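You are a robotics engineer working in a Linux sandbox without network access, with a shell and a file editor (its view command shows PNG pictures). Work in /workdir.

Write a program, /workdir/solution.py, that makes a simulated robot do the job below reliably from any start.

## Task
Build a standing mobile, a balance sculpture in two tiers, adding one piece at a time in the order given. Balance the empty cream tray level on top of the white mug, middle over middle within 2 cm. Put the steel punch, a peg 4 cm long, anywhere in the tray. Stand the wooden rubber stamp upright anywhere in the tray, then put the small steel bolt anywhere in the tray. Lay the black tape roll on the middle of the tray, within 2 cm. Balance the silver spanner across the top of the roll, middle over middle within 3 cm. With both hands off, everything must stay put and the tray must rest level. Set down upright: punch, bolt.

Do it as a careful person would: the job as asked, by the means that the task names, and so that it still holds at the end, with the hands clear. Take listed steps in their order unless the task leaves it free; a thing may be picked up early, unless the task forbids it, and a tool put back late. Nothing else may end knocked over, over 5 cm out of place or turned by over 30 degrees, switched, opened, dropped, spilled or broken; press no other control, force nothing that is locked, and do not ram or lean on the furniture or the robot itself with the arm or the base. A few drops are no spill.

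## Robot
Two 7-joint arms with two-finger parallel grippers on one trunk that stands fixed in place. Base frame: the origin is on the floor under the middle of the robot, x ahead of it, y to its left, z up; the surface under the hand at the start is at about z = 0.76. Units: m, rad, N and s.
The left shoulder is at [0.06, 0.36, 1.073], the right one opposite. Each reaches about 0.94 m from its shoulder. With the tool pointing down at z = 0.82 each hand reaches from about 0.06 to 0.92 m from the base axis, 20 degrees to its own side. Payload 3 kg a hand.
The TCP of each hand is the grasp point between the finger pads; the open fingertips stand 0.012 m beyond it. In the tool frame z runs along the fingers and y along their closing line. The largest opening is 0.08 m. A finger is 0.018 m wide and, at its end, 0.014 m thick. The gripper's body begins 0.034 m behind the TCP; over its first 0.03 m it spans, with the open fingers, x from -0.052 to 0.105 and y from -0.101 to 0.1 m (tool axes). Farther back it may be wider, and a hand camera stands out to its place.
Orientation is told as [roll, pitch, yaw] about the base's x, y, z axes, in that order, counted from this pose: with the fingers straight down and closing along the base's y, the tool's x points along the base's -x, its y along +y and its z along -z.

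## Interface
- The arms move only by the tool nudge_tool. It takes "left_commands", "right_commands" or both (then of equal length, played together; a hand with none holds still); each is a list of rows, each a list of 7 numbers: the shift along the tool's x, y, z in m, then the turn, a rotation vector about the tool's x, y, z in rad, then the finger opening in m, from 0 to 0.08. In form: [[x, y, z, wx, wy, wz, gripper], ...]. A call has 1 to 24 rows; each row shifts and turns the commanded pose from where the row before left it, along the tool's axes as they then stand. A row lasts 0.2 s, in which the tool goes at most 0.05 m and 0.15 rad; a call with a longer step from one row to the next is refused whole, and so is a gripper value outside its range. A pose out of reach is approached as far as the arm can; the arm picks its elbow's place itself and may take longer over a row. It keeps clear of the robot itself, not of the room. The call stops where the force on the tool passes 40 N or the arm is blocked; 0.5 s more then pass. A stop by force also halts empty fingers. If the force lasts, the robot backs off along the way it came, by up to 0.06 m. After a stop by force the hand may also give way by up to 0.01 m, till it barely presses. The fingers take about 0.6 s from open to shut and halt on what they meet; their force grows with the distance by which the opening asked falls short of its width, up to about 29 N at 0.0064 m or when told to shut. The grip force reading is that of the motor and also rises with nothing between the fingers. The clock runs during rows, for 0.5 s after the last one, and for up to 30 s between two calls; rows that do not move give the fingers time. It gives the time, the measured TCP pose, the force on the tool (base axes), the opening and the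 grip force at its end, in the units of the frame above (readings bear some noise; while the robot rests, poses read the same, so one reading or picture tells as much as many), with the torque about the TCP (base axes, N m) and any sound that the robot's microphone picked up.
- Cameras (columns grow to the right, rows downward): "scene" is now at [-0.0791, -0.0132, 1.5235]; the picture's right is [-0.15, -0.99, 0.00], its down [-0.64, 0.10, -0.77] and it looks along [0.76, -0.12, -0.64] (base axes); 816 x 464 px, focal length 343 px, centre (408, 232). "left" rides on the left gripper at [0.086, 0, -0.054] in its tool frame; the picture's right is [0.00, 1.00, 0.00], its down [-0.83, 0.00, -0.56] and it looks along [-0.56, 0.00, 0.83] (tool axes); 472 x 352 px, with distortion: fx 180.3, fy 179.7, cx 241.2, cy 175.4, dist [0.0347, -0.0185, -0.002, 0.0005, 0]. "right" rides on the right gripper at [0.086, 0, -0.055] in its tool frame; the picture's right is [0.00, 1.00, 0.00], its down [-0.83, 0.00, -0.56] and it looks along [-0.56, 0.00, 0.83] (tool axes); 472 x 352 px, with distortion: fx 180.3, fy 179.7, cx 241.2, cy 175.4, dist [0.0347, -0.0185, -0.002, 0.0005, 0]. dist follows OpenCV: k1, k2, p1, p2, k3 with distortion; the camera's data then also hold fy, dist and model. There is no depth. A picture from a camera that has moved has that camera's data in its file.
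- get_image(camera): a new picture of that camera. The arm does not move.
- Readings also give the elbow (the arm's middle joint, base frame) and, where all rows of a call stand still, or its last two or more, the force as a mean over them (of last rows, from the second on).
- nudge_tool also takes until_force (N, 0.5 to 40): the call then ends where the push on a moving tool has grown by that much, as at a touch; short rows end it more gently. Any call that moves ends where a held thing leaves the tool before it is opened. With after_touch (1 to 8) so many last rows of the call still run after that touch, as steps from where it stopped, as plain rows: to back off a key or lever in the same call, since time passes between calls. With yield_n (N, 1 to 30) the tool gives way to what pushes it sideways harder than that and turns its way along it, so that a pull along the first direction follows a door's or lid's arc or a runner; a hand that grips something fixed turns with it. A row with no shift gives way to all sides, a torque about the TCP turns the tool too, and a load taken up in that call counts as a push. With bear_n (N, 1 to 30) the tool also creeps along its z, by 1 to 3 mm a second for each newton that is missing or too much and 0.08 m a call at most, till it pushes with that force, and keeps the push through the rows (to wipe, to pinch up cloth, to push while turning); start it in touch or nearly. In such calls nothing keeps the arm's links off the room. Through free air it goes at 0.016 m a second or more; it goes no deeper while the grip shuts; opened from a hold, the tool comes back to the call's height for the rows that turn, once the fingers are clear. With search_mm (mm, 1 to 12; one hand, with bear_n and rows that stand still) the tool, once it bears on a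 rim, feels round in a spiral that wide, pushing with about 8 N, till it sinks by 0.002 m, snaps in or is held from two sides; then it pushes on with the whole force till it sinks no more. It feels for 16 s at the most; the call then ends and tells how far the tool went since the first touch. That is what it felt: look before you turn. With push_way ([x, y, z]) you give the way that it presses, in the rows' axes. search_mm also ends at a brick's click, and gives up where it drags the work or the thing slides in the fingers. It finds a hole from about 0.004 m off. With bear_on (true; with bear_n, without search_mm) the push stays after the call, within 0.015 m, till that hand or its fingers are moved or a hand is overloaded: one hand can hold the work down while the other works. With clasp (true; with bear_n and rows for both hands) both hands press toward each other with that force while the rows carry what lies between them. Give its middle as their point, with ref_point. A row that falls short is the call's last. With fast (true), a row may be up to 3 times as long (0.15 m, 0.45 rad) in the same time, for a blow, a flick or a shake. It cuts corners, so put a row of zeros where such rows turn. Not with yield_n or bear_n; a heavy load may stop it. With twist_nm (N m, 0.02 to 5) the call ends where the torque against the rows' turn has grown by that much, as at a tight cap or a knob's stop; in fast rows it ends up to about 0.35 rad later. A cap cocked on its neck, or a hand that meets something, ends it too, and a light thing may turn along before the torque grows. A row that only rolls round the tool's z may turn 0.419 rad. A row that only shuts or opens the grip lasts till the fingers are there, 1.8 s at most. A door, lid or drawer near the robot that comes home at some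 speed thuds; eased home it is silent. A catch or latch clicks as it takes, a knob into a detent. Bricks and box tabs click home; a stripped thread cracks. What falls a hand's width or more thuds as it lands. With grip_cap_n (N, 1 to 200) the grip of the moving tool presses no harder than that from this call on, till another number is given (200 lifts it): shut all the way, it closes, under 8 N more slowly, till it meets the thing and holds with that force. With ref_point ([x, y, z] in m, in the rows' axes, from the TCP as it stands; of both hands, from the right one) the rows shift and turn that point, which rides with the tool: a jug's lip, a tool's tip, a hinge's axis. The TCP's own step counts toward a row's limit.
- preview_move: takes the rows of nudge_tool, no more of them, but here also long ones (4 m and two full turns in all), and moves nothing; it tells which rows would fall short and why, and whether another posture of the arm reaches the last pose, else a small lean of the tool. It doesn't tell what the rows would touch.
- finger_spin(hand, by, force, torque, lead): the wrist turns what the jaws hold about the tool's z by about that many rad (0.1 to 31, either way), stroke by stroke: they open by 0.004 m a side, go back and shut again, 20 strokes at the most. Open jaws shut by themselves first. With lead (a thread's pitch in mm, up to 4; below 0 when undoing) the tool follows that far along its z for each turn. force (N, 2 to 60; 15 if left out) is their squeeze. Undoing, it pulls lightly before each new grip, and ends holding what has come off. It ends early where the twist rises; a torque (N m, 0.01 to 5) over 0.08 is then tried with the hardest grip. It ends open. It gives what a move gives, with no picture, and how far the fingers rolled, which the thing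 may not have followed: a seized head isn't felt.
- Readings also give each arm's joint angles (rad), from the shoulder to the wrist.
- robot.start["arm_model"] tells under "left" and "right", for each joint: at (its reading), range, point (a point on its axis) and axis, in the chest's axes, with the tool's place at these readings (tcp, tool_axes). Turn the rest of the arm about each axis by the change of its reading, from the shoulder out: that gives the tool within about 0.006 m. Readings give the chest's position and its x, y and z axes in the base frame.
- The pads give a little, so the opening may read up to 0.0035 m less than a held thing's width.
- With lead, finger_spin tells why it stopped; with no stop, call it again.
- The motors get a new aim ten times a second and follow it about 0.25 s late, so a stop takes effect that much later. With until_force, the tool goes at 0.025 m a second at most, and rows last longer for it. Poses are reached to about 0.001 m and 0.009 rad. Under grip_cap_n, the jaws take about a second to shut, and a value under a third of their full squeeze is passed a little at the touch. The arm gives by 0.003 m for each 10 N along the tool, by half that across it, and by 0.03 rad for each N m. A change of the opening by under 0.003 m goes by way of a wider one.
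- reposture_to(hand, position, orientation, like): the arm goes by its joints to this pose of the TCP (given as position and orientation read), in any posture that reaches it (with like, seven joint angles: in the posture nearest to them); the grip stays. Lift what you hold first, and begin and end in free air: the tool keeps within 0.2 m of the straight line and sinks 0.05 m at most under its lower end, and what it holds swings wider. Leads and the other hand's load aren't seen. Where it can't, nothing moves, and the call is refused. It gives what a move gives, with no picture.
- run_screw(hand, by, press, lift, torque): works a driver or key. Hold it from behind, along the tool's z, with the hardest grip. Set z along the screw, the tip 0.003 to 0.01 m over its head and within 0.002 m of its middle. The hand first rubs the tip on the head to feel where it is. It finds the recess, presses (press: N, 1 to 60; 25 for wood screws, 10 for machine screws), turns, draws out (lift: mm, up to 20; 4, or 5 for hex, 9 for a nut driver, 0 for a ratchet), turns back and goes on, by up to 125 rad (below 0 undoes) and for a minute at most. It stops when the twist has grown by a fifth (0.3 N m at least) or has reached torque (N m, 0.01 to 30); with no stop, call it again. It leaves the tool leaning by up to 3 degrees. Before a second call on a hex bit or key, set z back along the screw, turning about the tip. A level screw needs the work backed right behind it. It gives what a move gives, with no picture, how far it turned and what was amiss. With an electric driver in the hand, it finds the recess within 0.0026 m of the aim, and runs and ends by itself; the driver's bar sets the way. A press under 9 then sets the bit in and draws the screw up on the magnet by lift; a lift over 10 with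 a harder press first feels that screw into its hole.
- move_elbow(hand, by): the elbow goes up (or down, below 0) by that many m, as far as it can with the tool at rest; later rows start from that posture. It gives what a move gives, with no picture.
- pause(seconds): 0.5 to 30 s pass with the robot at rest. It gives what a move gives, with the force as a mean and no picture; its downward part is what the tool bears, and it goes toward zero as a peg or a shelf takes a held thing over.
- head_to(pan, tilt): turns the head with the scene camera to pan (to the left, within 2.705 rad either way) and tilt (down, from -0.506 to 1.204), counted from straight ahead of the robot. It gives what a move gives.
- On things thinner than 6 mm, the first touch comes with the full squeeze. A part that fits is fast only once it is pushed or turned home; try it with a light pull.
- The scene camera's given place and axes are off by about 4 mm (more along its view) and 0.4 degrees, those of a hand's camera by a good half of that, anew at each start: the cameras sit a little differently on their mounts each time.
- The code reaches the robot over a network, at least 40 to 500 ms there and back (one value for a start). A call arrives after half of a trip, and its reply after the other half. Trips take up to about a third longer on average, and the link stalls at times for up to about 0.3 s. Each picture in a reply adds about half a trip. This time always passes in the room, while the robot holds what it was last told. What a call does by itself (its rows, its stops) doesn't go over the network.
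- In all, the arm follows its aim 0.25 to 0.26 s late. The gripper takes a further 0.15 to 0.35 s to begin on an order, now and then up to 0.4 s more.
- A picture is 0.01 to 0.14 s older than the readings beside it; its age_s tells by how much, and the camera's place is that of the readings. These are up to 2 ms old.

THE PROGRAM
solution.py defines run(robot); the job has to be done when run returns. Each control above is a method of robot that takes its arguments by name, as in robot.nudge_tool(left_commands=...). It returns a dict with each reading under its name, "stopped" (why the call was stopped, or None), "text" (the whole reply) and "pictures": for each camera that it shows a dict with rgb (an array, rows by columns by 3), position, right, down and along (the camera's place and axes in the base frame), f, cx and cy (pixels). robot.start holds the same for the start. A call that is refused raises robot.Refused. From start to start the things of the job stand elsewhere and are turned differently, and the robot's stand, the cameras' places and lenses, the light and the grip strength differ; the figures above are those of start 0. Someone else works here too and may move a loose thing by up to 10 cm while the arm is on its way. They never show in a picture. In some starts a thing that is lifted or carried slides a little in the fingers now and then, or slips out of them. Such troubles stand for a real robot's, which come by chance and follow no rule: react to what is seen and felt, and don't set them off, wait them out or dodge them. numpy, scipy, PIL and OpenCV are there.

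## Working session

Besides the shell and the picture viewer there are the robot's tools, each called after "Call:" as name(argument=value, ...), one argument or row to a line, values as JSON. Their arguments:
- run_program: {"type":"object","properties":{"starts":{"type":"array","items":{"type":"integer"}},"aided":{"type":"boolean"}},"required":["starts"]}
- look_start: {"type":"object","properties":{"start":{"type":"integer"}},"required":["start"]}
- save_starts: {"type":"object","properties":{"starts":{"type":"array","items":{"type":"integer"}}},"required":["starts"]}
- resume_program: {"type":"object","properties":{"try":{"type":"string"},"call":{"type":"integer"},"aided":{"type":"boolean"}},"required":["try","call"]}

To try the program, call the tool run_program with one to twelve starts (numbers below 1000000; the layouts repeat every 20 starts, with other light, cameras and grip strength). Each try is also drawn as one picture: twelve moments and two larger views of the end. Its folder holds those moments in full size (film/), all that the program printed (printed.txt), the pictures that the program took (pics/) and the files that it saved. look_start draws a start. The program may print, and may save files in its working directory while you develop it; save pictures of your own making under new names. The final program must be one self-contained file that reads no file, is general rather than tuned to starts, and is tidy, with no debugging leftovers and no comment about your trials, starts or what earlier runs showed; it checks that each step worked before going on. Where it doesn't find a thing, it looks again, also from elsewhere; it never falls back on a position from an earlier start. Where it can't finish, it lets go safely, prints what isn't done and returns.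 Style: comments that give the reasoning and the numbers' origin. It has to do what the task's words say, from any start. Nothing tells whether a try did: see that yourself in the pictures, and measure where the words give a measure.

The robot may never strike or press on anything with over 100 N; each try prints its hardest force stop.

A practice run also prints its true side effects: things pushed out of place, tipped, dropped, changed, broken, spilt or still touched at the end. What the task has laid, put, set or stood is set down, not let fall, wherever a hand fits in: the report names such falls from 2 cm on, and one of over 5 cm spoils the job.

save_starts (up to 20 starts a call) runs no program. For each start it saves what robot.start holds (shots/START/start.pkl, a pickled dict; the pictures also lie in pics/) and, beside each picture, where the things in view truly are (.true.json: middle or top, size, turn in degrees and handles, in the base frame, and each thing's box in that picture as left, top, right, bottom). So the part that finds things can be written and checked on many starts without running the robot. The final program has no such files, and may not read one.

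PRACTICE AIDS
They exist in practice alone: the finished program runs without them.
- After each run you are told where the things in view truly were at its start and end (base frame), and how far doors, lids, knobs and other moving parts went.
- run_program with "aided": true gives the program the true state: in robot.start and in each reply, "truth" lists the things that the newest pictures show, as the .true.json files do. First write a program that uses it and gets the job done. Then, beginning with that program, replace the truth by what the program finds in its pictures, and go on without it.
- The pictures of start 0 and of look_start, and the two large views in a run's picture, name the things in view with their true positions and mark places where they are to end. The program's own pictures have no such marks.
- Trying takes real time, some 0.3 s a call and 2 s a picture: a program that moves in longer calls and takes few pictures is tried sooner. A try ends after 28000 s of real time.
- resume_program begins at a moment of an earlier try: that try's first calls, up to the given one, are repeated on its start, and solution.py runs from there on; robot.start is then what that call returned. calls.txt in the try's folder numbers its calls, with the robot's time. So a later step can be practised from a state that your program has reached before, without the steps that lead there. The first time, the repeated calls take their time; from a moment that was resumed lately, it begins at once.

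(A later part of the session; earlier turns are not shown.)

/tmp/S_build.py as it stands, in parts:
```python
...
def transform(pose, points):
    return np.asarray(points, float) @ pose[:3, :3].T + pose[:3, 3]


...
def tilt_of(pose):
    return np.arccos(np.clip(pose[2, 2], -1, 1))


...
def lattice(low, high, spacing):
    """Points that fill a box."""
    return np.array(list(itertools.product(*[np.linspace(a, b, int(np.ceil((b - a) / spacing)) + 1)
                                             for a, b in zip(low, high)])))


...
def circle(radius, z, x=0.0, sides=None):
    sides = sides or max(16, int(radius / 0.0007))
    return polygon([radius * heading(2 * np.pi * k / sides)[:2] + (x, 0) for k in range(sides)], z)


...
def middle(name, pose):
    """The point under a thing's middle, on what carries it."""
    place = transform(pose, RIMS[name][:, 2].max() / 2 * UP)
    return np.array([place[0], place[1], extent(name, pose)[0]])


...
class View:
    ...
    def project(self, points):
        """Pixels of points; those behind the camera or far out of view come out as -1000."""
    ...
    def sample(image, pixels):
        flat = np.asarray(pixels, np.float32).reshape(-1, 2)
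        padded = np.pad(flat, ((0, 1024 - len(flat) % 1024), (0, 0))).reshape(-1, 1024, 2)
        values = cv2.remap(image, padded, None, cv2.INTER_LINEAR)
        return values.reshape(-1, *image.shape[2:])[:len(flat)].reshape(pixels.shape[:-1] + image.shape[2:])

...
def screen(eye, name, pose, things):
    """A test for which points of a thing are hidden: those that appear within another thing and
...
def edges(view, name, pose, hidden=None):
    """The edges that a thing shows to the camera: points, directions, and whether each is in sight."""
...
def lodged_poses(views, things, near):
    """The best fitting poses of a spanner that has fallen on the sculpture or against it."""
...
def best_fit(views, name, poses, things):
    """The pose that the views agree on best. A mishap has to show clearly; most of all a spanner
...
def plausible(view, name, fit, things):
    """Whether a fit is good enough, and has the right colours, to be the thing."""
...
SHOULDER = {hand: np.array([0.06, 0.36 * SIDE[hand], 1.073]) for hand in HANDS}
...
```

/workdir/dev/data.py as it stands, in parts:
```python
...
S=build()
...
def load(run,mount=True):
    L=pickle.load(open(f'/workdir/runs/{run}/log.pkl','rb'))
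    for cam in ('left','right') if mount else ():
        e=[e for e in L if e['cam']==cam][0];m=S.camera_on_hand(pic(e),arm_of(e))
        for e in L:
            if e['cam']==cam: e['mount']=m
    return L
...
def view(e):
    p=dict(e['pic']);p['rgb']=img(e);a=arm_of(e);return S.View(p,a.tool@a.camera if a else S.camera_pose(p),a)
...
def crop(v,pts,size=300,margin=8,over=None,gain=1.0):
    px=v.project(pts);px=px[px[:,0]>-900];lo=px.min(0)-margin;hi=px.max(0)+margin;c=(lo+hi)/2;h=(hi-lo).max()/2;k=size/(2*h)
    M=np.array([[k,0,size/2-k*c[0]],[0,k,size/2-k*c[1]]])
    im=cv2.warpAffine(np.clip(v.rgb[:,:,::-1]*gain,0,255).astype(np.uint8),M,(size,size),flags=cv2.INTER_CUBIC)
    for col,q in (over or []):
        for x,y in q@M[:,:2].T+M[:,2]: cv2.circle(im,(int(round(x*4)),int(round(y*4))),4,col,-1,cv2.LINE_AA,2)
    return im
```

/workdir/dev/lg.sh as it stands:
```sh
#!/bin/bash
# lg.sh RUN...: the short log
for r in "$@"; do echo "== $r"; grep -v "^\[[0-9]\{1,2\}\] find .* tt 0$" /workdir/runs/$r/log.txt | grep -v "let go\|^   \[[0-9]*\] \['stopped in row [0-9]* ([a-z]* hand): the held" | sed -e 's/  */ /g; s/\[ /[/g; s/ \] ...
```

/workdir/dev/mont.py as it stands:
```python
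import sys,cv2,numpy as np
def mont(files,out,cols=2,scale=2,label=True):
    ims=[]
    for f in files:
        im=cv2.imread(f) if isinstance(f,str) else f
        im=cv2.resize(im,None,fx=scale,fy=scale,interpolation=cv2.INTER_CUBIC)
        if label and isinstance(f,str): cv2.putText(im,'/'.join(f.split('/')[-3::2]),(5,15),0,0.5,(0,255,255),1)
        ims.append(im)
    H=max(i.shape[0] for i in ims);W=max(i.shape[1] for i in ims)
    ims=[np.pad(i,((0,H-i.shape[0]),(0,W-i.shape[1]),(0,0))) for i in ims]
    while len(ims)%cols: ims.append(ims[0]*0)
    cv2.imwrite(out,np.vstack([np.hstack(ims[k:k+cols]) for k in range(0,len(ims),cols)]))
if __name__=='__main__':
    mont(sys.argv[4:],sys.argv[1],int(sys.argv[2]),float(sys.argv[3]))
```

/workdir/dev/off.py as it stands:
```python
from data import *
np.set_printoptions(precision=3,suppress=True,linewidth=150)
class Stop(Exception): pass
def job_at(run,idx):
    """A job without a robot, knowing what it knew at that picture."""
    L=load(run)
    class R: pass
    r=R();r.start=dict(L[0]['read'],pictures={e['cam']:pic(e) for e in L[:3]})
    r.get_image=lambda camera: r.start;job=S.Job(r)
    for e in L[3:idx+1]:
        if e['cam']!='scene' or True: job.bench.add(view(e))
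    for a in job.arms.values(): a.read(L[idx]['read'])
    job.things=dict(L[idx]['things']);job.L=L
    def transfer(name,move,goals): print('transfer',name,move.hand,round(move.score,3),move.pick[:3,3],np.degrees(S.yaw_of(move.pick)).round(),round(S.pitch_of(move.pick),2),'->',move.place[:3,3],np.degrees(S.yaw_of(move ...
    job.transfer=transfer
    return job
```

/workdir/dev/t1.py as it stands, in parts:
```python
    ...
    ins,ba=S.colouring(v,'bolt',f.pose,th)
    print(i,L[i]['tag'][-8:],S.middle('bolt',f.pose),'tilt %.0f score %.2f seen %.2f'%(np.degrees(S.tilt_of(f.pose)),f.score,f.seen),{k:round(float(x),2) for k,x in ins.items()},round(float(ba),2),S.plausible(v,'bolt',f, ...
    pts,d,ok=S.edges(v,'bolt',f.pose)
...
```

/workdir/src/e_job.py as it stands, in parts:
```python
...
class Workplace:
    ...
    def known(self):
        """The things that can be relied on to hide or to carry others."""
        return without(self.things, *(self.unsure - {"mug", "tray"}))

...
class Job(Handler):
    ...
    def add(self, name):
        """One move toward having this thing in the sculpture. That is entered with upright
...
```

```bash
cd /workdir; for r in 022_start45 022_start46; do W=140 dev/lg.sh $r | sed -n '/INJECT/,$p' | grep -v "hand at\|err \[-\?[0-3] -\?[0-3] -\?[0-3]\] tt 0$" | grep -i "spanner\|ROUND\|Stuck\|!" | head -60; done
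```

```text
INJECT spanner 0.156 from the mug z 0.925
! the spanner slipped out of the hand.
STATE tray[0 0 95]/0 spanner[14 149 63]/49
[189] find spanner pics 61-62 at [0.595 0.164 0.765] tilt 49 | err [-2 -1 3] tt 49
Stuck: the spanner can't be moved from where it is.
[316] take spanner left 0.022 pick [0.594 0.115 0.884] yaw -99 pitch -0.55 -> [0.63 0.188 0.774] yaw -95 pitch 0.29
! the spanner isn't where it was.
[322] find spanner pics 98-99 at [0.648 0.142 0.76] tilt 0 | err [0 0 0] tt 1
[322] take spanner left 0.020 pick [0.631 0.166 0.775] yaw -55 pitch -0.30 -> [0.639 0.209 0.775] yaw 45 pitch -0.30
[345] set_down spanner pics 105-105 at [0.658 0.228 0.76] tilt 0 | err [0 1 0] tt 1
[470] take spanner left 0.015 pick [0.658 0.228 0.773] yaw -134 -> [0.583 0.018 0.917] yaw -45
[499] set_down spanner pics 147-147 at [0.596 -0.001 0.904] tilt 90 | err [13 -21 10] tt 1 unsure {'spanner'}
[503] find spanner pics 148-149 at [0.583 0.02 0.904] tilt 0 | err [0 0 -1] tt 1
ROUND 0 left []
[505] take spanner right 0.028 pick [0.583 0.02 0.917] yaw 136 -> [0.75 -0.13 0.773] yaw 45
[526] set_down spanner pics 156-156 at [0.75 -0.132 0.76] tilt 0 | err [0 0 0] tt 1
[526] take spanner right 0.014 pick [0.75 -0.132 0.773] yaw 45 -> [0.583 0.018 0.917] yaw 135
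INJECT spanner 0.062 from the mug z 0.925
! the spanner slipped out of the hand.
STATE tray[0 0 95]/0 spanner[109 -76 68]/55
[576] find spanner pics 166-173 at [0.691 -0.06 0.759] tilt 56 | err [-1 0 0] tt 55
[584] take spanner right 0.002 pick [0.662 -0.028 0.898] yaw 135 pitch -0.30 -> [0.664 -0.246 0.775] yaw -134 pitch 0.68
[610] set_down spanner pics 183-183 at [0.719 -0.187 0.76] tilt 0 | err [1 0 0] tt 1
[610] take spanner right 0.016 pick [0.719 -0.187 0.773] yaw 46 -> [0.583 0.018 0.917] yaw 135
[632] set_down spanner pics 190-190 at [0.583 0.018 0.904] tilt 0 | err [-1 1 -1] tt 1
ROUND 1 left []
[639] take spanner right 0.028 pick [0.583 0.018 0.917] yaw -44 -> [0.75 -0.13 0.773] yaw 45
[666] set_down spanner pics 199-199 at [0.749 -0.131 0.76] tilt 0 | err [-1 0 0] tt 1
[666] take spanner right 0.016 pick [0.749 -0.131 0.773] yaw 45 -> [0.583 0.018 0.917] yaw 135
INJECT spanner 0.061 from the mug z 0.925
! the spanner slipped out of the hand.
STATE tray[0 0 95]/0 spanner[109 -77 68]/54
[711] find spanner pics 209-217 at [0.693 -0.061 0.76] tilt 53 | err [1 0 -2] tt 54
[719] take spanner right -0.000 pick [0.65 -0.032 0.897] yaw -41 pitch 0.65 -> [0.69 -0.22 0.774] yaw 41 pitch -0.28
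! there is less room round the spanner than it seemed.
[727] take spanner right -0.012 pick [0.65 -0.037 0.893] yaw -40 pitch 1.05 -> [0.69 -0.22 0.773] yaw 39 pitch 0.12
! the spanner isn't where it was.
! the right hand fell short of its aim.
[741] find spanner pics 228-229 at [0.692 -0.062 0.759] tilt 54 | err [0 -1 -2] tt 54
[749] take spanner right 0.000 pick [0.649 -0.036 0.898] yaw -40 pitch 0.45 -> [0.66 -0.22 0.775] yaw 40 pitch -0.49
! there is less room round the spanner than it seemed.
[752] take spanner right -0.006 pick [0.651 -0.037 0.895] yaw -40 pitch 0.85 -> [0.66 -0.22 0.773] yaw 40 pitch -0.09
[779] set_down spanner pics 240-240 at [0.725 -0.165 0.76] tilt 0 | err [2 0 0] tt 1 unsure {'spanner'}
[781] find spanner pics 241-241 at [0.724 -0.165 0.76] tilt 0 | err [1 0 0] tt 1
[781] take spanner right 0.016 pick [0.724 -0.165 0.773] yaw 41 -> [0.583 0.018 0.917] yaw 135
[803] set_down spanner pics 248-248 at [0.582 0.017 0.904] tilt 0 | err [-1 2 -1] tt 1
ROUND 2 left []
INJECT spanner 0.060 from the mug z 0.925
! the spanner slipped out of the hand.
STATE tray[1 -1 95]/0 spanner[41 119 71]/58
[236] find spanner pics 72-73 at [0.623 0.05 0.761] tilt 58 | err [2 1 0] tt 58
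[244] take spanner left -0.007 pick [0.621 0.011 0.896] yaw 79 pitch 1.05 -> [0.588 0.17 0.772] yaw -4 pitch 0.04
! the left hand fell short of its aim.
[255] find spanner pics 81-82 at [0.623 0.05 0.762] tilt 58 | err [2 1 1] tt 58
[263] take spanner left -0.030 pick [0.621 0.011 0.896] yaw 79 pitch 1.05 -> [0.588 0.17 0.772] yaw -4 pitch 0.04
! the left hand fell short of its aim.
[274] find spanner pics 90-91 at [0.622 0.047 0.763] tilt 55 | err [1 -2 -1] tt 58
[282] take spanner left -0.003 pick [0.618 0.005 0.893] yaw 78 pitch 0.65 -> [0.588 0.17 0.774] yaw -5 pitch -0.30
! the spanner isn't where it was.
[300] find spanner pics 99-100 at [0.623 0.048 0.762] tilt 55 | err [2 -1 -1] tt 58
[300] take spanner left 0.003 pick [0.621 0.002 0.898] yaw -101 pitch -0.30 -> [0.634 0.226 0.775] yaw 130 pitch 0.67
! the spanner has slid in the fingers.
[317] put_down spanner
[330] set_down spanner pics 107-107 at [0.689 0.2 0.76] tilt 0 | err [-1 0 0] tt 1
[330] take spanner left 0.015 pick [0.689 0.2 0.773] yaw -90 -> [0.585 -0.071 0.917] yaw -105
[358] set_down spanner pics 114-114 at [0.585 -0.071 0.904] tilt 0 | err [0 0 -1] tt 1
ROUND 0 left []
[361] take spanner left 0.028 pick [0.585 -0.071 0.917] yaw -104 -> [0.63 0.17 0.773] yaw -0
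[385] set_down spanner pics 121-121 at [0.631 0.171 0.76] tilt 0 | err [1 0 0] tt 1
[385] take spanner left 0.015 pick [0.631 0.171 0.773] yaw -0 -> [0.585 -0.071 0.917] yaw -105
INJECT spanner 0.083 from the mug z 0.924
! the spanner slipped out of the hand.
STATE tray[1 -1 95]/0 spanner[42 112 74]/62
[418] find spanner pics 131-134 at [0.623 0.042 0.763] tilt 60 | err [1 0 2] tt 62
[430] take spanner left 0.004 pick [0.621 0.005 0.902] yaw 78 pitch 0.45 -> [0.588 0.17 0.775] yaw -5 pitch -0.53
! the spanner has slid in the fingers.
[446] put_down spanner
[460] set_down spanner pics 147-147 at [0.684 0.174 0.76] tilt 0 | err [1 0 0] tt 1 unsure {'spanner'}
[463] find spanner pics 148-148 at [0.683 0.175 0.76] tilt 0 | err [0 1 0] tt 1
[463] take spanner left 0.016 pick [0.683 0.175 0.773] yaw -48 -> [0.585 -0.072 0.917] yaw -105
[485] set_down spanner pics 155-155 at [0.587 -0.072 0.904] tilt 0 | err [0 0 -1] tt 1
ROUND 1 left []
[488] take spanner left 0.028 pick [0.587 -0.072 0.917] yaw -105 -> [0.63 0.17 0.773] yaw -0
[515] set_down spanner pics 162-162 at [0.628 0.171 0.76] tilt 0 | err [0 1 0] tt 1
[515] take spanner left 0.016 pick [0.628 0.171 0.773] yaw 0 -> [0.585 -0.072 0.917] yaw -105
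INJECT spanner 0.082 from the mug z 0.925
! the spanner slipped out of the hand.
STATE tray[1 -1 95]/0 spanner[-59 138 0]/179
[549] find spanner pics 172-174 at [0.523 0.068 0.76] tilt 180 | err [2 0 0] tt 179
Stuck: the spanner can't be moved from where it is.
[681] take spanner left 0.018 pick [0.523 0.068 0.775] yaw -17 pitch -0.30 -> [0.781 0.2 0.775] yaw -45 pitch -0.30
[704] set_down spanner pics 214-214 at [0.781 0.199 0.76] tilt 180 | err [2 -1 0] tt 179
! the tray slipped out of the hand.
[868] take spanner left 0.014 pick [0.781 0.199 0.773] yaw -45 -> [0.578 -0.068 0.917] yaw -0
[897] set_down spanner pics 262-262 at [0.581 -0.068 0.904] tilt 180 | err [4 0 -1] tt 179
ROUND 2 left []
```

```bash
cd /workdir; for r in 022_start40 022_start47; do W=125 dev/lg.sh $r | sed -n '/INJECT/,$p' | grep -v "hand at\|err \[-\?[0-3] -\?[0-3] -\?[0-3]\] tt 0$" | grep -i "spanner\|ROUND\|Stuck\|!\|heard\|take tray" | head -70; done
```

```text
INJECT spanner 0.073 from the mug z 0.925
! the spanner slipped out of the hand.
STATE tray[2 -2 95]/0 spanner[-23 84 126]/13
[295] find spanner pics 79-87 at [0.619 0.07 0.863] tilt 175 | err [-5 -4 -15] tt 13
Stuck: the bolt can't be found.
[385] take spanner left 0.004 pick [0.63 0.08 0.886] yaw 46 pitch 0.25 -> [0.646 0.261 0.774] yaw 0 pitch 0.34
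! something near the spanner isn't where it was.
[428] take spanner left 0.004 pick [0.63 0.08 0.886] yaw 46 pitch 0.25 -> [0.646 0.261 0.774] yaw 0 pitch 0.34
! the spanner isn't where it was.
[441] find spanner pics 151-152 at [0.684 0.013 0.88] tilt 158 | err [60 -61 26] tt 13
[486] take spanner left 0.020 pick [0.657 0.019 0.933] yaw -13 -> [0.757 0.223 0.775] yaw -45 pitch -0.39
! the spanner isn't where it was.
[492] find spanner pics 174-175 at [0.621 0.07 0.867] tilt 178 | err [-3 -4 -16] tt 13
[541] take spanner left 0.013 pick [0.629 0.083 0.883] yaw -121 -> [0.708 0.241 0.773] yaw -45 pitch -0.04
! there is less room round the spanner than it seemed.
[571] take spanner left 0.004 pick [0.631 0.075 0.885] yaw -123 pitch -0.30 -> [0.708 0.241 0.775] yaw -45 pitch -0.34
! the spanner isn't where it was.
[586] find spanner pics 207-209 at [0.628 0.076 0.871] tilt 180 | err [4 2 -15] tt 13
[586] take spanner left 0.000 pick [0.628 0.076 0.886] yaw 51 pitch 0.45 -> [0.63 0.259 0.776] yaw -0 pitch 0.45
! there is less room round the spanner than it seemed.
[588] take spanner left 0.004 pick [0.633 0.084 0.885] yaw 49 pitch 0.25 -> [0.645 0.259 0.775] yaw -0 pitch 0.25
! there is less room round the spanner than it seemed.
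[595] take spanner left 0.000 pick [0.627 0.076 0.886] yaw 47 pitch 0.45 -> [0.645 0.259 0.776] yaw 0 pitch 0.45
[623] set_down spanner pics 218-218 at [0.639 0.258 0.76] tilt 0 | err [0 -1 0] tt 1 unsure {'spanner'}
[625] find spanner pics 219-219 at [0.64 0.258 0.76] tilt 0 | err [1 -1 0] tt 1
! the right hand fell short of its aim.
! the right hand fell short of its aim.
[751] take spanner left 0.014 pick [0.64 0.258 0.773] yaw -180 -> [0.651 -0.013 0.917] yaw -120
[784] set_down spanner pics 260-260 at [0.651 -0.01 0.904] tilt 0 | err [0 2 -1] tt 1
ROUND 0 left []
[788] take spanner left 0.028 pick [0.651 -0.01 0.917] yaw -120 -> [0.78 0.2 0.773] yaw -45
[812] set_down spanner pics 267-267 at [0.781 0.2 0.76] tilt 0 | err [0 -1 0] tt 1
[812] take spanner left 0.014 pick [0.781 0.2 0.773] yaw -45 -> [0.651 -0.013 0.917] yaw -120
INJECT spanner 0.082 from the mug z 0.923
! the spanner slipped out of the hand.
STATE tray[3 -3 95]/0 spanner[86 101 70]/55
[843] find spanner pics 277-280 at [0.704 0.004 0.874] tilt 159 | err [-29 -87 74] tt 55
[851] take spanner left 0.010 pick [0.676 0.004 0.925] yaw -3 -> [0.757 0.223 0.774] yaw -47 pitch -0.37
! the spanner isn't where it was.
[860] find spanner pics 286-287 at [0.527 -0.006 0.843] tilt 155 | err [-206 -97 47] tt 55
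[860] take spanner right 0.017 pick [0.505 0.009 0.876] yaw 148 pitch 0.25 -> [0.54 -0.252 0.773] yaw 92 pitch -0.18
! the spanner isn't where it was.
[876] find spanner pics 289-294 at [0.731 0.091 0.759] tilt 124 | err [-2 0 -1] tt 55
[876] take spanner left 0.003 pick [0.706 0.055 0.899] yaw -122 pitch -0.30 -> [0.663 0.286 0.775] yaw 137 pitch 0.68
[909] set_down spanner pics 300-300 at [0.725 0.234 0.76] tilt 0 | err [1 0 0] tt 1 unsure {'spanner'}
[911] find spanner pics 301-301 at [0.724 0.235 0.76] tilt 0 | err [0 1 0] tt 1
[911] take spanner left 0.014 pick [0.724 0.235 0.773] yaw -41 -> [0.65 -0.012 0.917] yaw -121
! what should carry the spanner isn't as it was.
[928] put_down spanner
[940] set_down spanner pics 310-310 at [0.781 0.199 0.76] tilt 0 | err [1 0 0] tt 1 unsure {'punch', 'bolt', 'stamp'}
[952] take spanner left 0.014 pick [0.781 0.199 0.773] yaw -45 -> [0.65 -0.012 0.917] yaw -121
[983] set_down spanner pics 322-322 at [0.649 -0.013 0.904] tilt 0 | err [0 -1 -1] tt 1
[985] take spanner left 0.028 pick [0.649 -0.013 0.917] yaw -120 -> [0.75 0.2 0.773] yaw -45
[1011] set_down spanner pics 329-329 at [0.748 0.202 0.76] tilt 0 | err [0 1 0] tt 1
! the roll isn't where it was.
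[1116] take tray right 0.034 pick [0.593 -0.087 0.874] yaw 137 -> [0.581 0.056 0.874] yaw 45
[1248] take spanner left 0.012 pick [0.748 0.202 0.773] yaw -44 -> [0.65 -0.01 0.917] yaw -45
ROUND 1 left []
[1287] take spanner right 0.028 pick [0.651 -0.01 0.917] yaw -45 -> [0.78 -0.19 0.773] yaw 45
[1315] set_down spanner pics 405-405 at [0.778 -0.191 0.76] tilt 0 | err [-1 0 0] tt 1
[1315] take spanner right 0.015 pick [0.778 -0.191 0.773] yaw 45 -> [0.65 -0.01 0.917] yaw 135
INJECT spanner 0.155 from the mug z 0.898
! the spanner slipped out of the hand.
STATE tray[1 2 95]/0 spanner[124 -98 0]/179
[1346] find spanner pics 414-416 at [0.772 -0.11 0.76] tilt 180 | err [1 -2 0] tt 179
Stuck: the spanner can't be moved from where it is.
[1455] take tray right 0.022 pick [0.714 -0.075 0.874] yaw 45 -> [0.63 -0.583 0.779] yaw -0
[1482] take spanner right 0.020 pick [0.772 -0.11 0.776] yaw -99 pitch 0.45 -> [0.809 -0.25 0.776] yaw 135 pitch 0.45
! the right hand fell short of its aim.
[1498] put_down spanner
INJECT spanner 0.061 from the mug z 0.925
! the spanner slipped out of the hand.
STATE tray[0 0 95]/0 spanner[-40 126 67]/74
[242] find spanner pics 78-81 at [0.768 -0.156 0.846] tilt 153 | err [138 -88 57] tt 74
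[250] take spanner right -0.000 pick [0.759 -0.166 0.902] yaw 50 pitch 0.25 -> [0.642 0.049 0.774] yaw 1 pitch -0.21
! the spanner isn't where it was.
[261] find spanner pics 87-90 at [0.69 -0.242 0.869] tilt 153 | err [60 -174 78] tt 74
[261] take spanner right 0.013 pick [0.677 -0.219 0.928] yaw -61 -> [0.658 -0.429 0.775] yaw 0 pitch -0.47
! the spanner isn't where it was.
[304] find spanner pics 92-108 at [0.72 -0.25 0.871] tilt 16 | err [90 -182 68] tt 74
[304] take spanner right 0.012 pick [0.732 -0.257 0.903] yaw -26 pitch 0.25 -> [0.733 -0.43 0.772] yaw 0 pitch -0.03
! the spanner isn't where it was.
[352] find spanner pics 110-125 at [0.599 -0.291 0.846] tilt 21 | err [-31 -223 50] tt 74
[352] take spanner right 0.016 pick [0.59 -0.318 0.876] yaw 72 -> [0.572 -0.43 0.774] yaw 0 pitch 0.36
! the spanner isn't where it was.
[362] find spanner pics 127-129 at [0.507 -0.144 0.759] tilt 48 | err [-123 -76 -7] tt 74
Stuck: the spanner can't be moved from where it is.
! something near the bolt isn't where it was.
[485] find spanner pics 166-170 at [0.581 -0.074 0.76] tilt 180 | err [1 -8 -8] tt 90
! the punch slipped out of the hand.
[537] find spanner pics 186-186 at [0.58 -0.064 0.76] tilt 90 | err [0 2 2] tt 90
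[537] topple spanner
! the fingers didn't close on the punch as they should.
[557] topple spanner
! the fingers didn't close on the punch as they should.
[583] topple spanner
! the fingers didn't close on the punch as they should.
[606] topple spanner
! there is less room round the punch than it seemed.
[609] topple spanner
! the fingers didn't close on the punch as they should.
[622] take tray left 0.020 pick [0.668 -0.024 0.839] yaw -35 pitch -0.55 -> [0.6 0.457 0.787] yaw -0 pitch 0.09
! something near the tray isn't where it was.
[630] take tray left 0.020 pick [0.668 -0.024 0.839] yaw -34 pitch -0.55 -> [0.6 0.457 0.786] yaw -0 pitch 0.09
[690] find spanner pics 238-238 at [0.575 -0.049 0.76] tilt 180 | err [0 1 0] tt 179
[690] take spanner right 0.011 pick [0.547 -0.06 0.773] yaw -160 -> [0.569 -0.52 0.773] yaw -90
! something near the spanner isn't where it was.
Stuck: the punch can't be found.
ROUND 0 left ['tray', 'punch', 'stamp', 'bolt', 'roll', 'spanner']
LEFT ['tray', 'punch', 'stamp', 'bolt', 'roll', 'spanner'] cpu 3024
```

```bash
cd /workdir/dev; export OMP_NUM_THREADS=1; python - <<'E'
from data import *
np.set_printoptions(precision=2,suppress=True)
L=load('022_start47',False);prev=None
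for i,e in enumerate(L):
    for t in e['truth'] or []:
        if t['name']=='degreaser spray':
            s=(t['centre'],t['tilt'])
            if s!=prev: print(i,e['n'],e['tag'],s,t['size'])
            prev=s;last=i
for i,e in enumerate(L):
    p=np.array(e['read']['right_position'])
    if p[1]<-0.72 and p[0]>0.38: print(i,e['n'],e['tag'],p)
E
```

```text
4 4 head_view survey ([0.58, -0.98, 0.872], 0) [0.099, 0.052, 0.225]
263 757 wide_view looks_around ([0.715, -0.981, 0.791], 87) [0.099, 0.052, 0.225]
143 402 close_view:spanner find [ 0.43 -0.82  0.88]
152 429 close_view:spanner find [ 0.44 -1.01  0.88]
153 431 close_view:spanner find [ 0.44 -0.94  0.88]
154 433 close_view:spanner find [ 0.44 -1.03  0.88]
263 757 wide_view looks_around [ 0.6  -0.73  1.04]
```

```bash
cd /workdir/dev; export OMP_NUM_THREADS=1; cat > cv.py <<'E'
from data import *
import time
B=S.Bench;H=np.arange(0,0.26,0.03);ims=[]
for run in sys.argv[1:]:
    L=load(run);b=B();free=np.zeros((len(H),)+B.SHAPE,bool);n=[i for i,e in enumerate(L) if 'sight' in e['tag']][0];t0=time.time()
    for e in L[3:n]:
        v=view(e);b.add(v)
        r,g,bl=cv2.GaussianBlur(v.rgb,(0,0),1.0).transpose(2,0,1);ig=((g>1.25*r+4)&(g>bl)).astype(np.float32)*v.open
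        for k,h in enumerate(H): free[k]|=v.sample(ig,v.project(B.GRID+h*S.UP))>0.9
    print(n,time.time()-t0)
    solid=np.cumprod(~free,0).sum(0)*b.top
    solid=S.ndimage.grey_opening(solid,(3,3))
    im=cv2.applyColorMap((solid*255/len(H)).astype(np.uint8),cv2.COLORMAP_JET);im[~b.top]=60
    for h in S.HANDS:
        c=((S.SHOULDER[h][:2]-B.CORNER)/B.CELL).astype(int);cv2.circle(im,(int(c[1]),int(c[0])),int(0.92/B.CELL),(255,255,255))
    for n_,p in L[n]['things'].items():
        c=((p[:2,3]-B.CORNER)/B.CELL).astype(int);cv2.circle(im,(int(c[1]),int(c[0])),2,(255,255,255),-1)
    ims.append(im[::-1,::-1].copy())
mont(ims,'/workdir/view/m.png',2,1.2)
E
python cv.py 019_start107 021_start116 019_start104 021_start110
```

```text
17 5.013596057891846
15 4.1883769035339355
16 4.686905145645142
16 4.659903526306152
```

View /workdir/view/m.png

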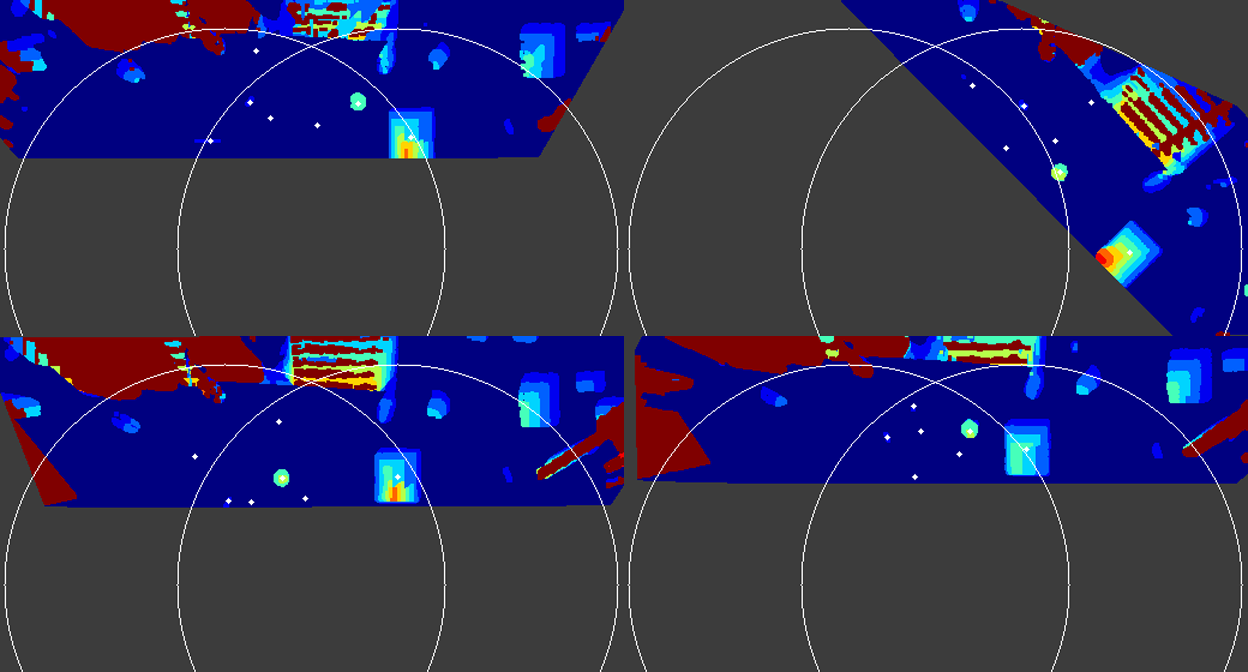

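```bash
cd /workdir/dev; export OMP_NUM_THREADS=1; cat > lo3.py <<'E'
from off import *
import time
ims=[]
for a in sys.argv[2:]:
    run,idx=a.split(':');idx=[int(i) for i in idx.split(',')]
    job=job_at(run,idx[0]);L=job.L;job.unsure={'spanner'};K=job.known()
    k=max(i for i,e in enumerate(L[:idx[0]]) if e['tag'].startswith('noted'));t=[t for t in L[k]['truth'] if t['name']=='spanner'][0];c=np.array(t['centre'])
    for i in idx:
        V=[view(L[i])];t0=time.time()
        P=S.lodged_poses(V,K,S.middle('spanner',L[i]['things']['spanner']));f=S.best_fit(V,'spanner',P,K);p=f.pose
        print(run,i,L[i]['tag'][-7:],'%.0f s'%(time.time()-t0),'err',np.round((S.transform(p,0.0042*S.UP)-c)*1000),'tilt',round(np.degrees(S.tilt_of(p))),t['tilt'],'score %.2f seen %.2f'%f[:2],S.plausible(V[-1],'spanner',f,K),flush=True)
        v=V[0];pts,d,ok=S.edges(v,'spanner',p,S.screen(v.eye,'spanner',p,K))
        im=crop(v,S.transform(K['tray'],S.lattice((-.12,-.13,-.09),(.12,.13,.05),0.3)),310,0,over=[((0,0,255),v.project(pts[ok])),((255,0,0),v.project(pts[~ok])),((0,255,255),v.project(c[None]))]);cv2.putText(im,f'{run[-2:]}:{i}',(3,14),0,0.5,(0,255,255));ims.append(im)
mont(ims,f'/workdir/view/{sys.argv[1]}.png',4,1.0)
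E
(timeout 550 python lo3.py a 022_start47:78,79,80,81 022_start40:277,278,279,280 > /tmp/a.txt 2>&1 &); timeout 550 python lo3.py b 022_start45:61,62,166,167 022_start40:79,80,86,87; sleep 15; cat /tmp/a.txt; python -c "
import cv2,numpy as np
cv2.imwrite('/workdir/view/m.png',np.vstack([cv2.imread('/workdir/view/%s.png'%n) for n in 'ab']))"
```

```text
022_start45 61 er find 20 s err [ -57. -171.   84.] tilt 20 49 score 0.59 seen 0.96 True
022_start45 62 confirm 24 s err [  4. -19.   6.] tilt 61 49 score 0.39 seen 0.73 True
022_start45 166 er find 22 s err [ -67. -149.   82.] tilt 159 49 score 0.67 seen 0.82 True
022_start45 167 confirm 23 s err [26.  4. -5.] tilt 45 49 score 0.59 seen 1.00 True
022_start40 79 er find 22 s err [  46. -164.    9.] tilt 17 13 score 0.55 seen 0.73 True
022_start40 80 confirm 24 s err [ 150. -146.  -59.] tilt 116 13 score 0.40 seen 1.00 True
022_start40 86 er find 27 s err [8. 4. 2.] tilt 25 13 score 0.42 seen 0.86 True
022_start40 87 confirm 24 s err [-126.  -58.  -63.] tilt 127 13 score 0.47 seen 0.89 True
022_start47 78 er find 21 s err [ 101. -211.   57.] tilt 161 74 score 0.59 seen 0.65 True
022_start47 79 confirm 23 s err [ 188. -167.   -2.] tilt 122 74 score 0.62 seen 0.82 True
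022_start47 80 er find 27 s err [-5.  0.  4.] tilt 58 74 score 0.63 seen 0.90 True
022_start47 81 confirm 21 s err [  43. -175.   80.] tilt 151 74 score 0.59 seen 0.48 True
022_start40 277 er find 24 s err [ -69. -167.   70.] tilt 158 55 score 0.55 seen 0.76 True
022_start40 278 confirm 24 s err [-162. -181.    7.] tilt 74 55 score 0.33 seen 0.88 False
022_start40 279 er find 26 s err [-179.   -1.    2.] tilt 114 55 score 0.40 seen 1.00 TrueTraceback (most recent call last):
  File "<string>", line 3, in <module>
    cv2.imwrite('/workdir/view/m.png',np.vstack([cv2.imread('/workdir/view/%s.png'%n) for n in 'ab']))
                                      ~~~~~~~~~^^^^^^^^^^^^^^^^^^^^^^^^^^^^^^^^^^^^^^^^^^^^^^^^^^^^^^
    return _nx.concatenate(arrs, 0, dtype=dtype, casting=casting)
           ~~~~~~~~~~~~~~~^^^^^^^^^^^^^^^^^^^^^^^^^^^^^^^^^^^^^^^
ValueError: all the input array dimensions except for the concatenation axis must match exactly, but along dimension 1, the array at index 0 has size 1888 and the array at index 1 has size 1240
```

View /workdir/view/m.png

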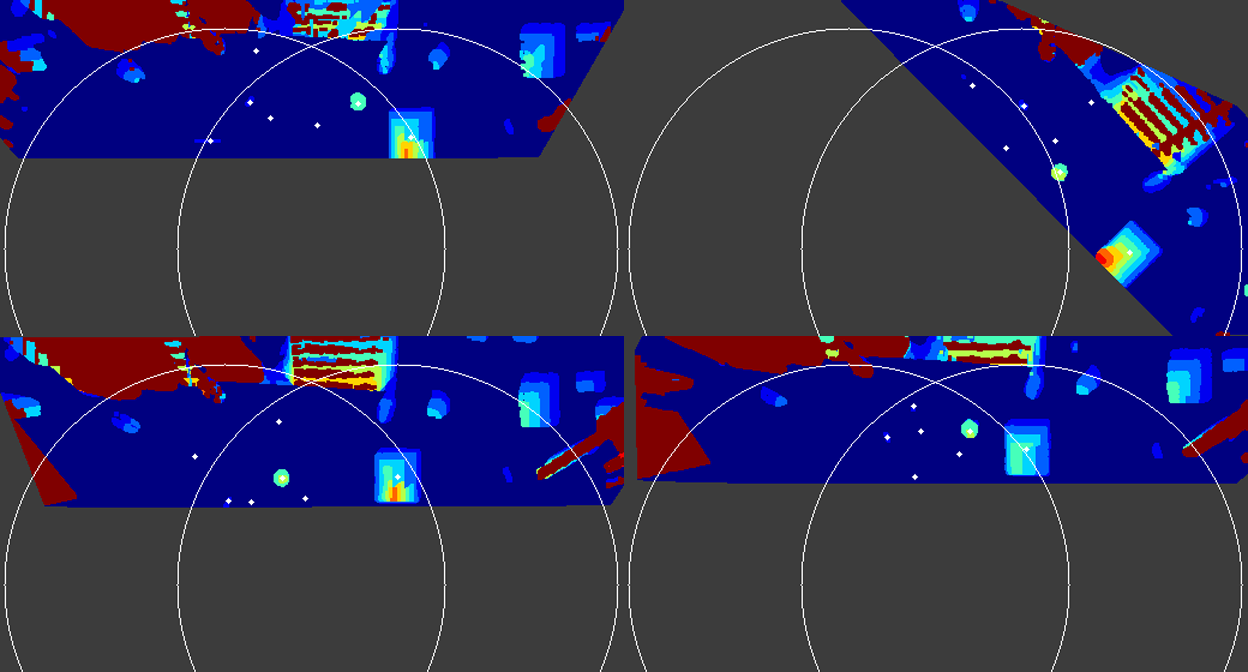

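```bash
cd /workdir; ls; wc -l src/*; cat build.sh; cat dev/ed.py
```

```text
__pycache__
build.sh
dev
pics
runs
shots
solution.py
src
start0
view
   303 src/a_geometry.py
   231 src/b_arm.py
   306 src/c_plan.py
   299 src/d2_find.py
   296 src/d_view.py
   646 src/e_job.py
   245 src/e_job0.py
    83 src/x_aided.py
    73 src/y_inject.py
  2482 total
#!/bin/bash
# build.sh [extra parts...]: concatenates the sources into solution.py
cd /workdir; cat src/a_geometry.py src/d_view.py src/d2_find.py src/b_arm.py src/c_plan.py src/e_job.py "$@" > solution.py; python -m py_compile solution.py; python -m pyflakes solution.py 2>/dev/null | head
def sub(path,a,b,n=1):
    s=open('/workdir/src/'+path+'.py').read();assert s.count(a)>=1,(path,a);assert n==0 or s.count(a)==n,(path,a,s.count(a));open('/workdir/src/'+path+'.py','w').write(s.replace(a,b))
def span(path,a,b,new):
    """replaces from a up to (not including) b"""
    s=open('/workdir/src/'+path+'.py').read();assert s.count(a)==1,(path,a,s.count(a));i=s.index(a);j=s.index(b,i+1);open('/workdir/src/'+path+'.py','w').write(s[:i]+new+s[j:])
G,V,F,A,P,J='a_geometry','d_view','d2_find','b_arm','c_plan','e_job'
```

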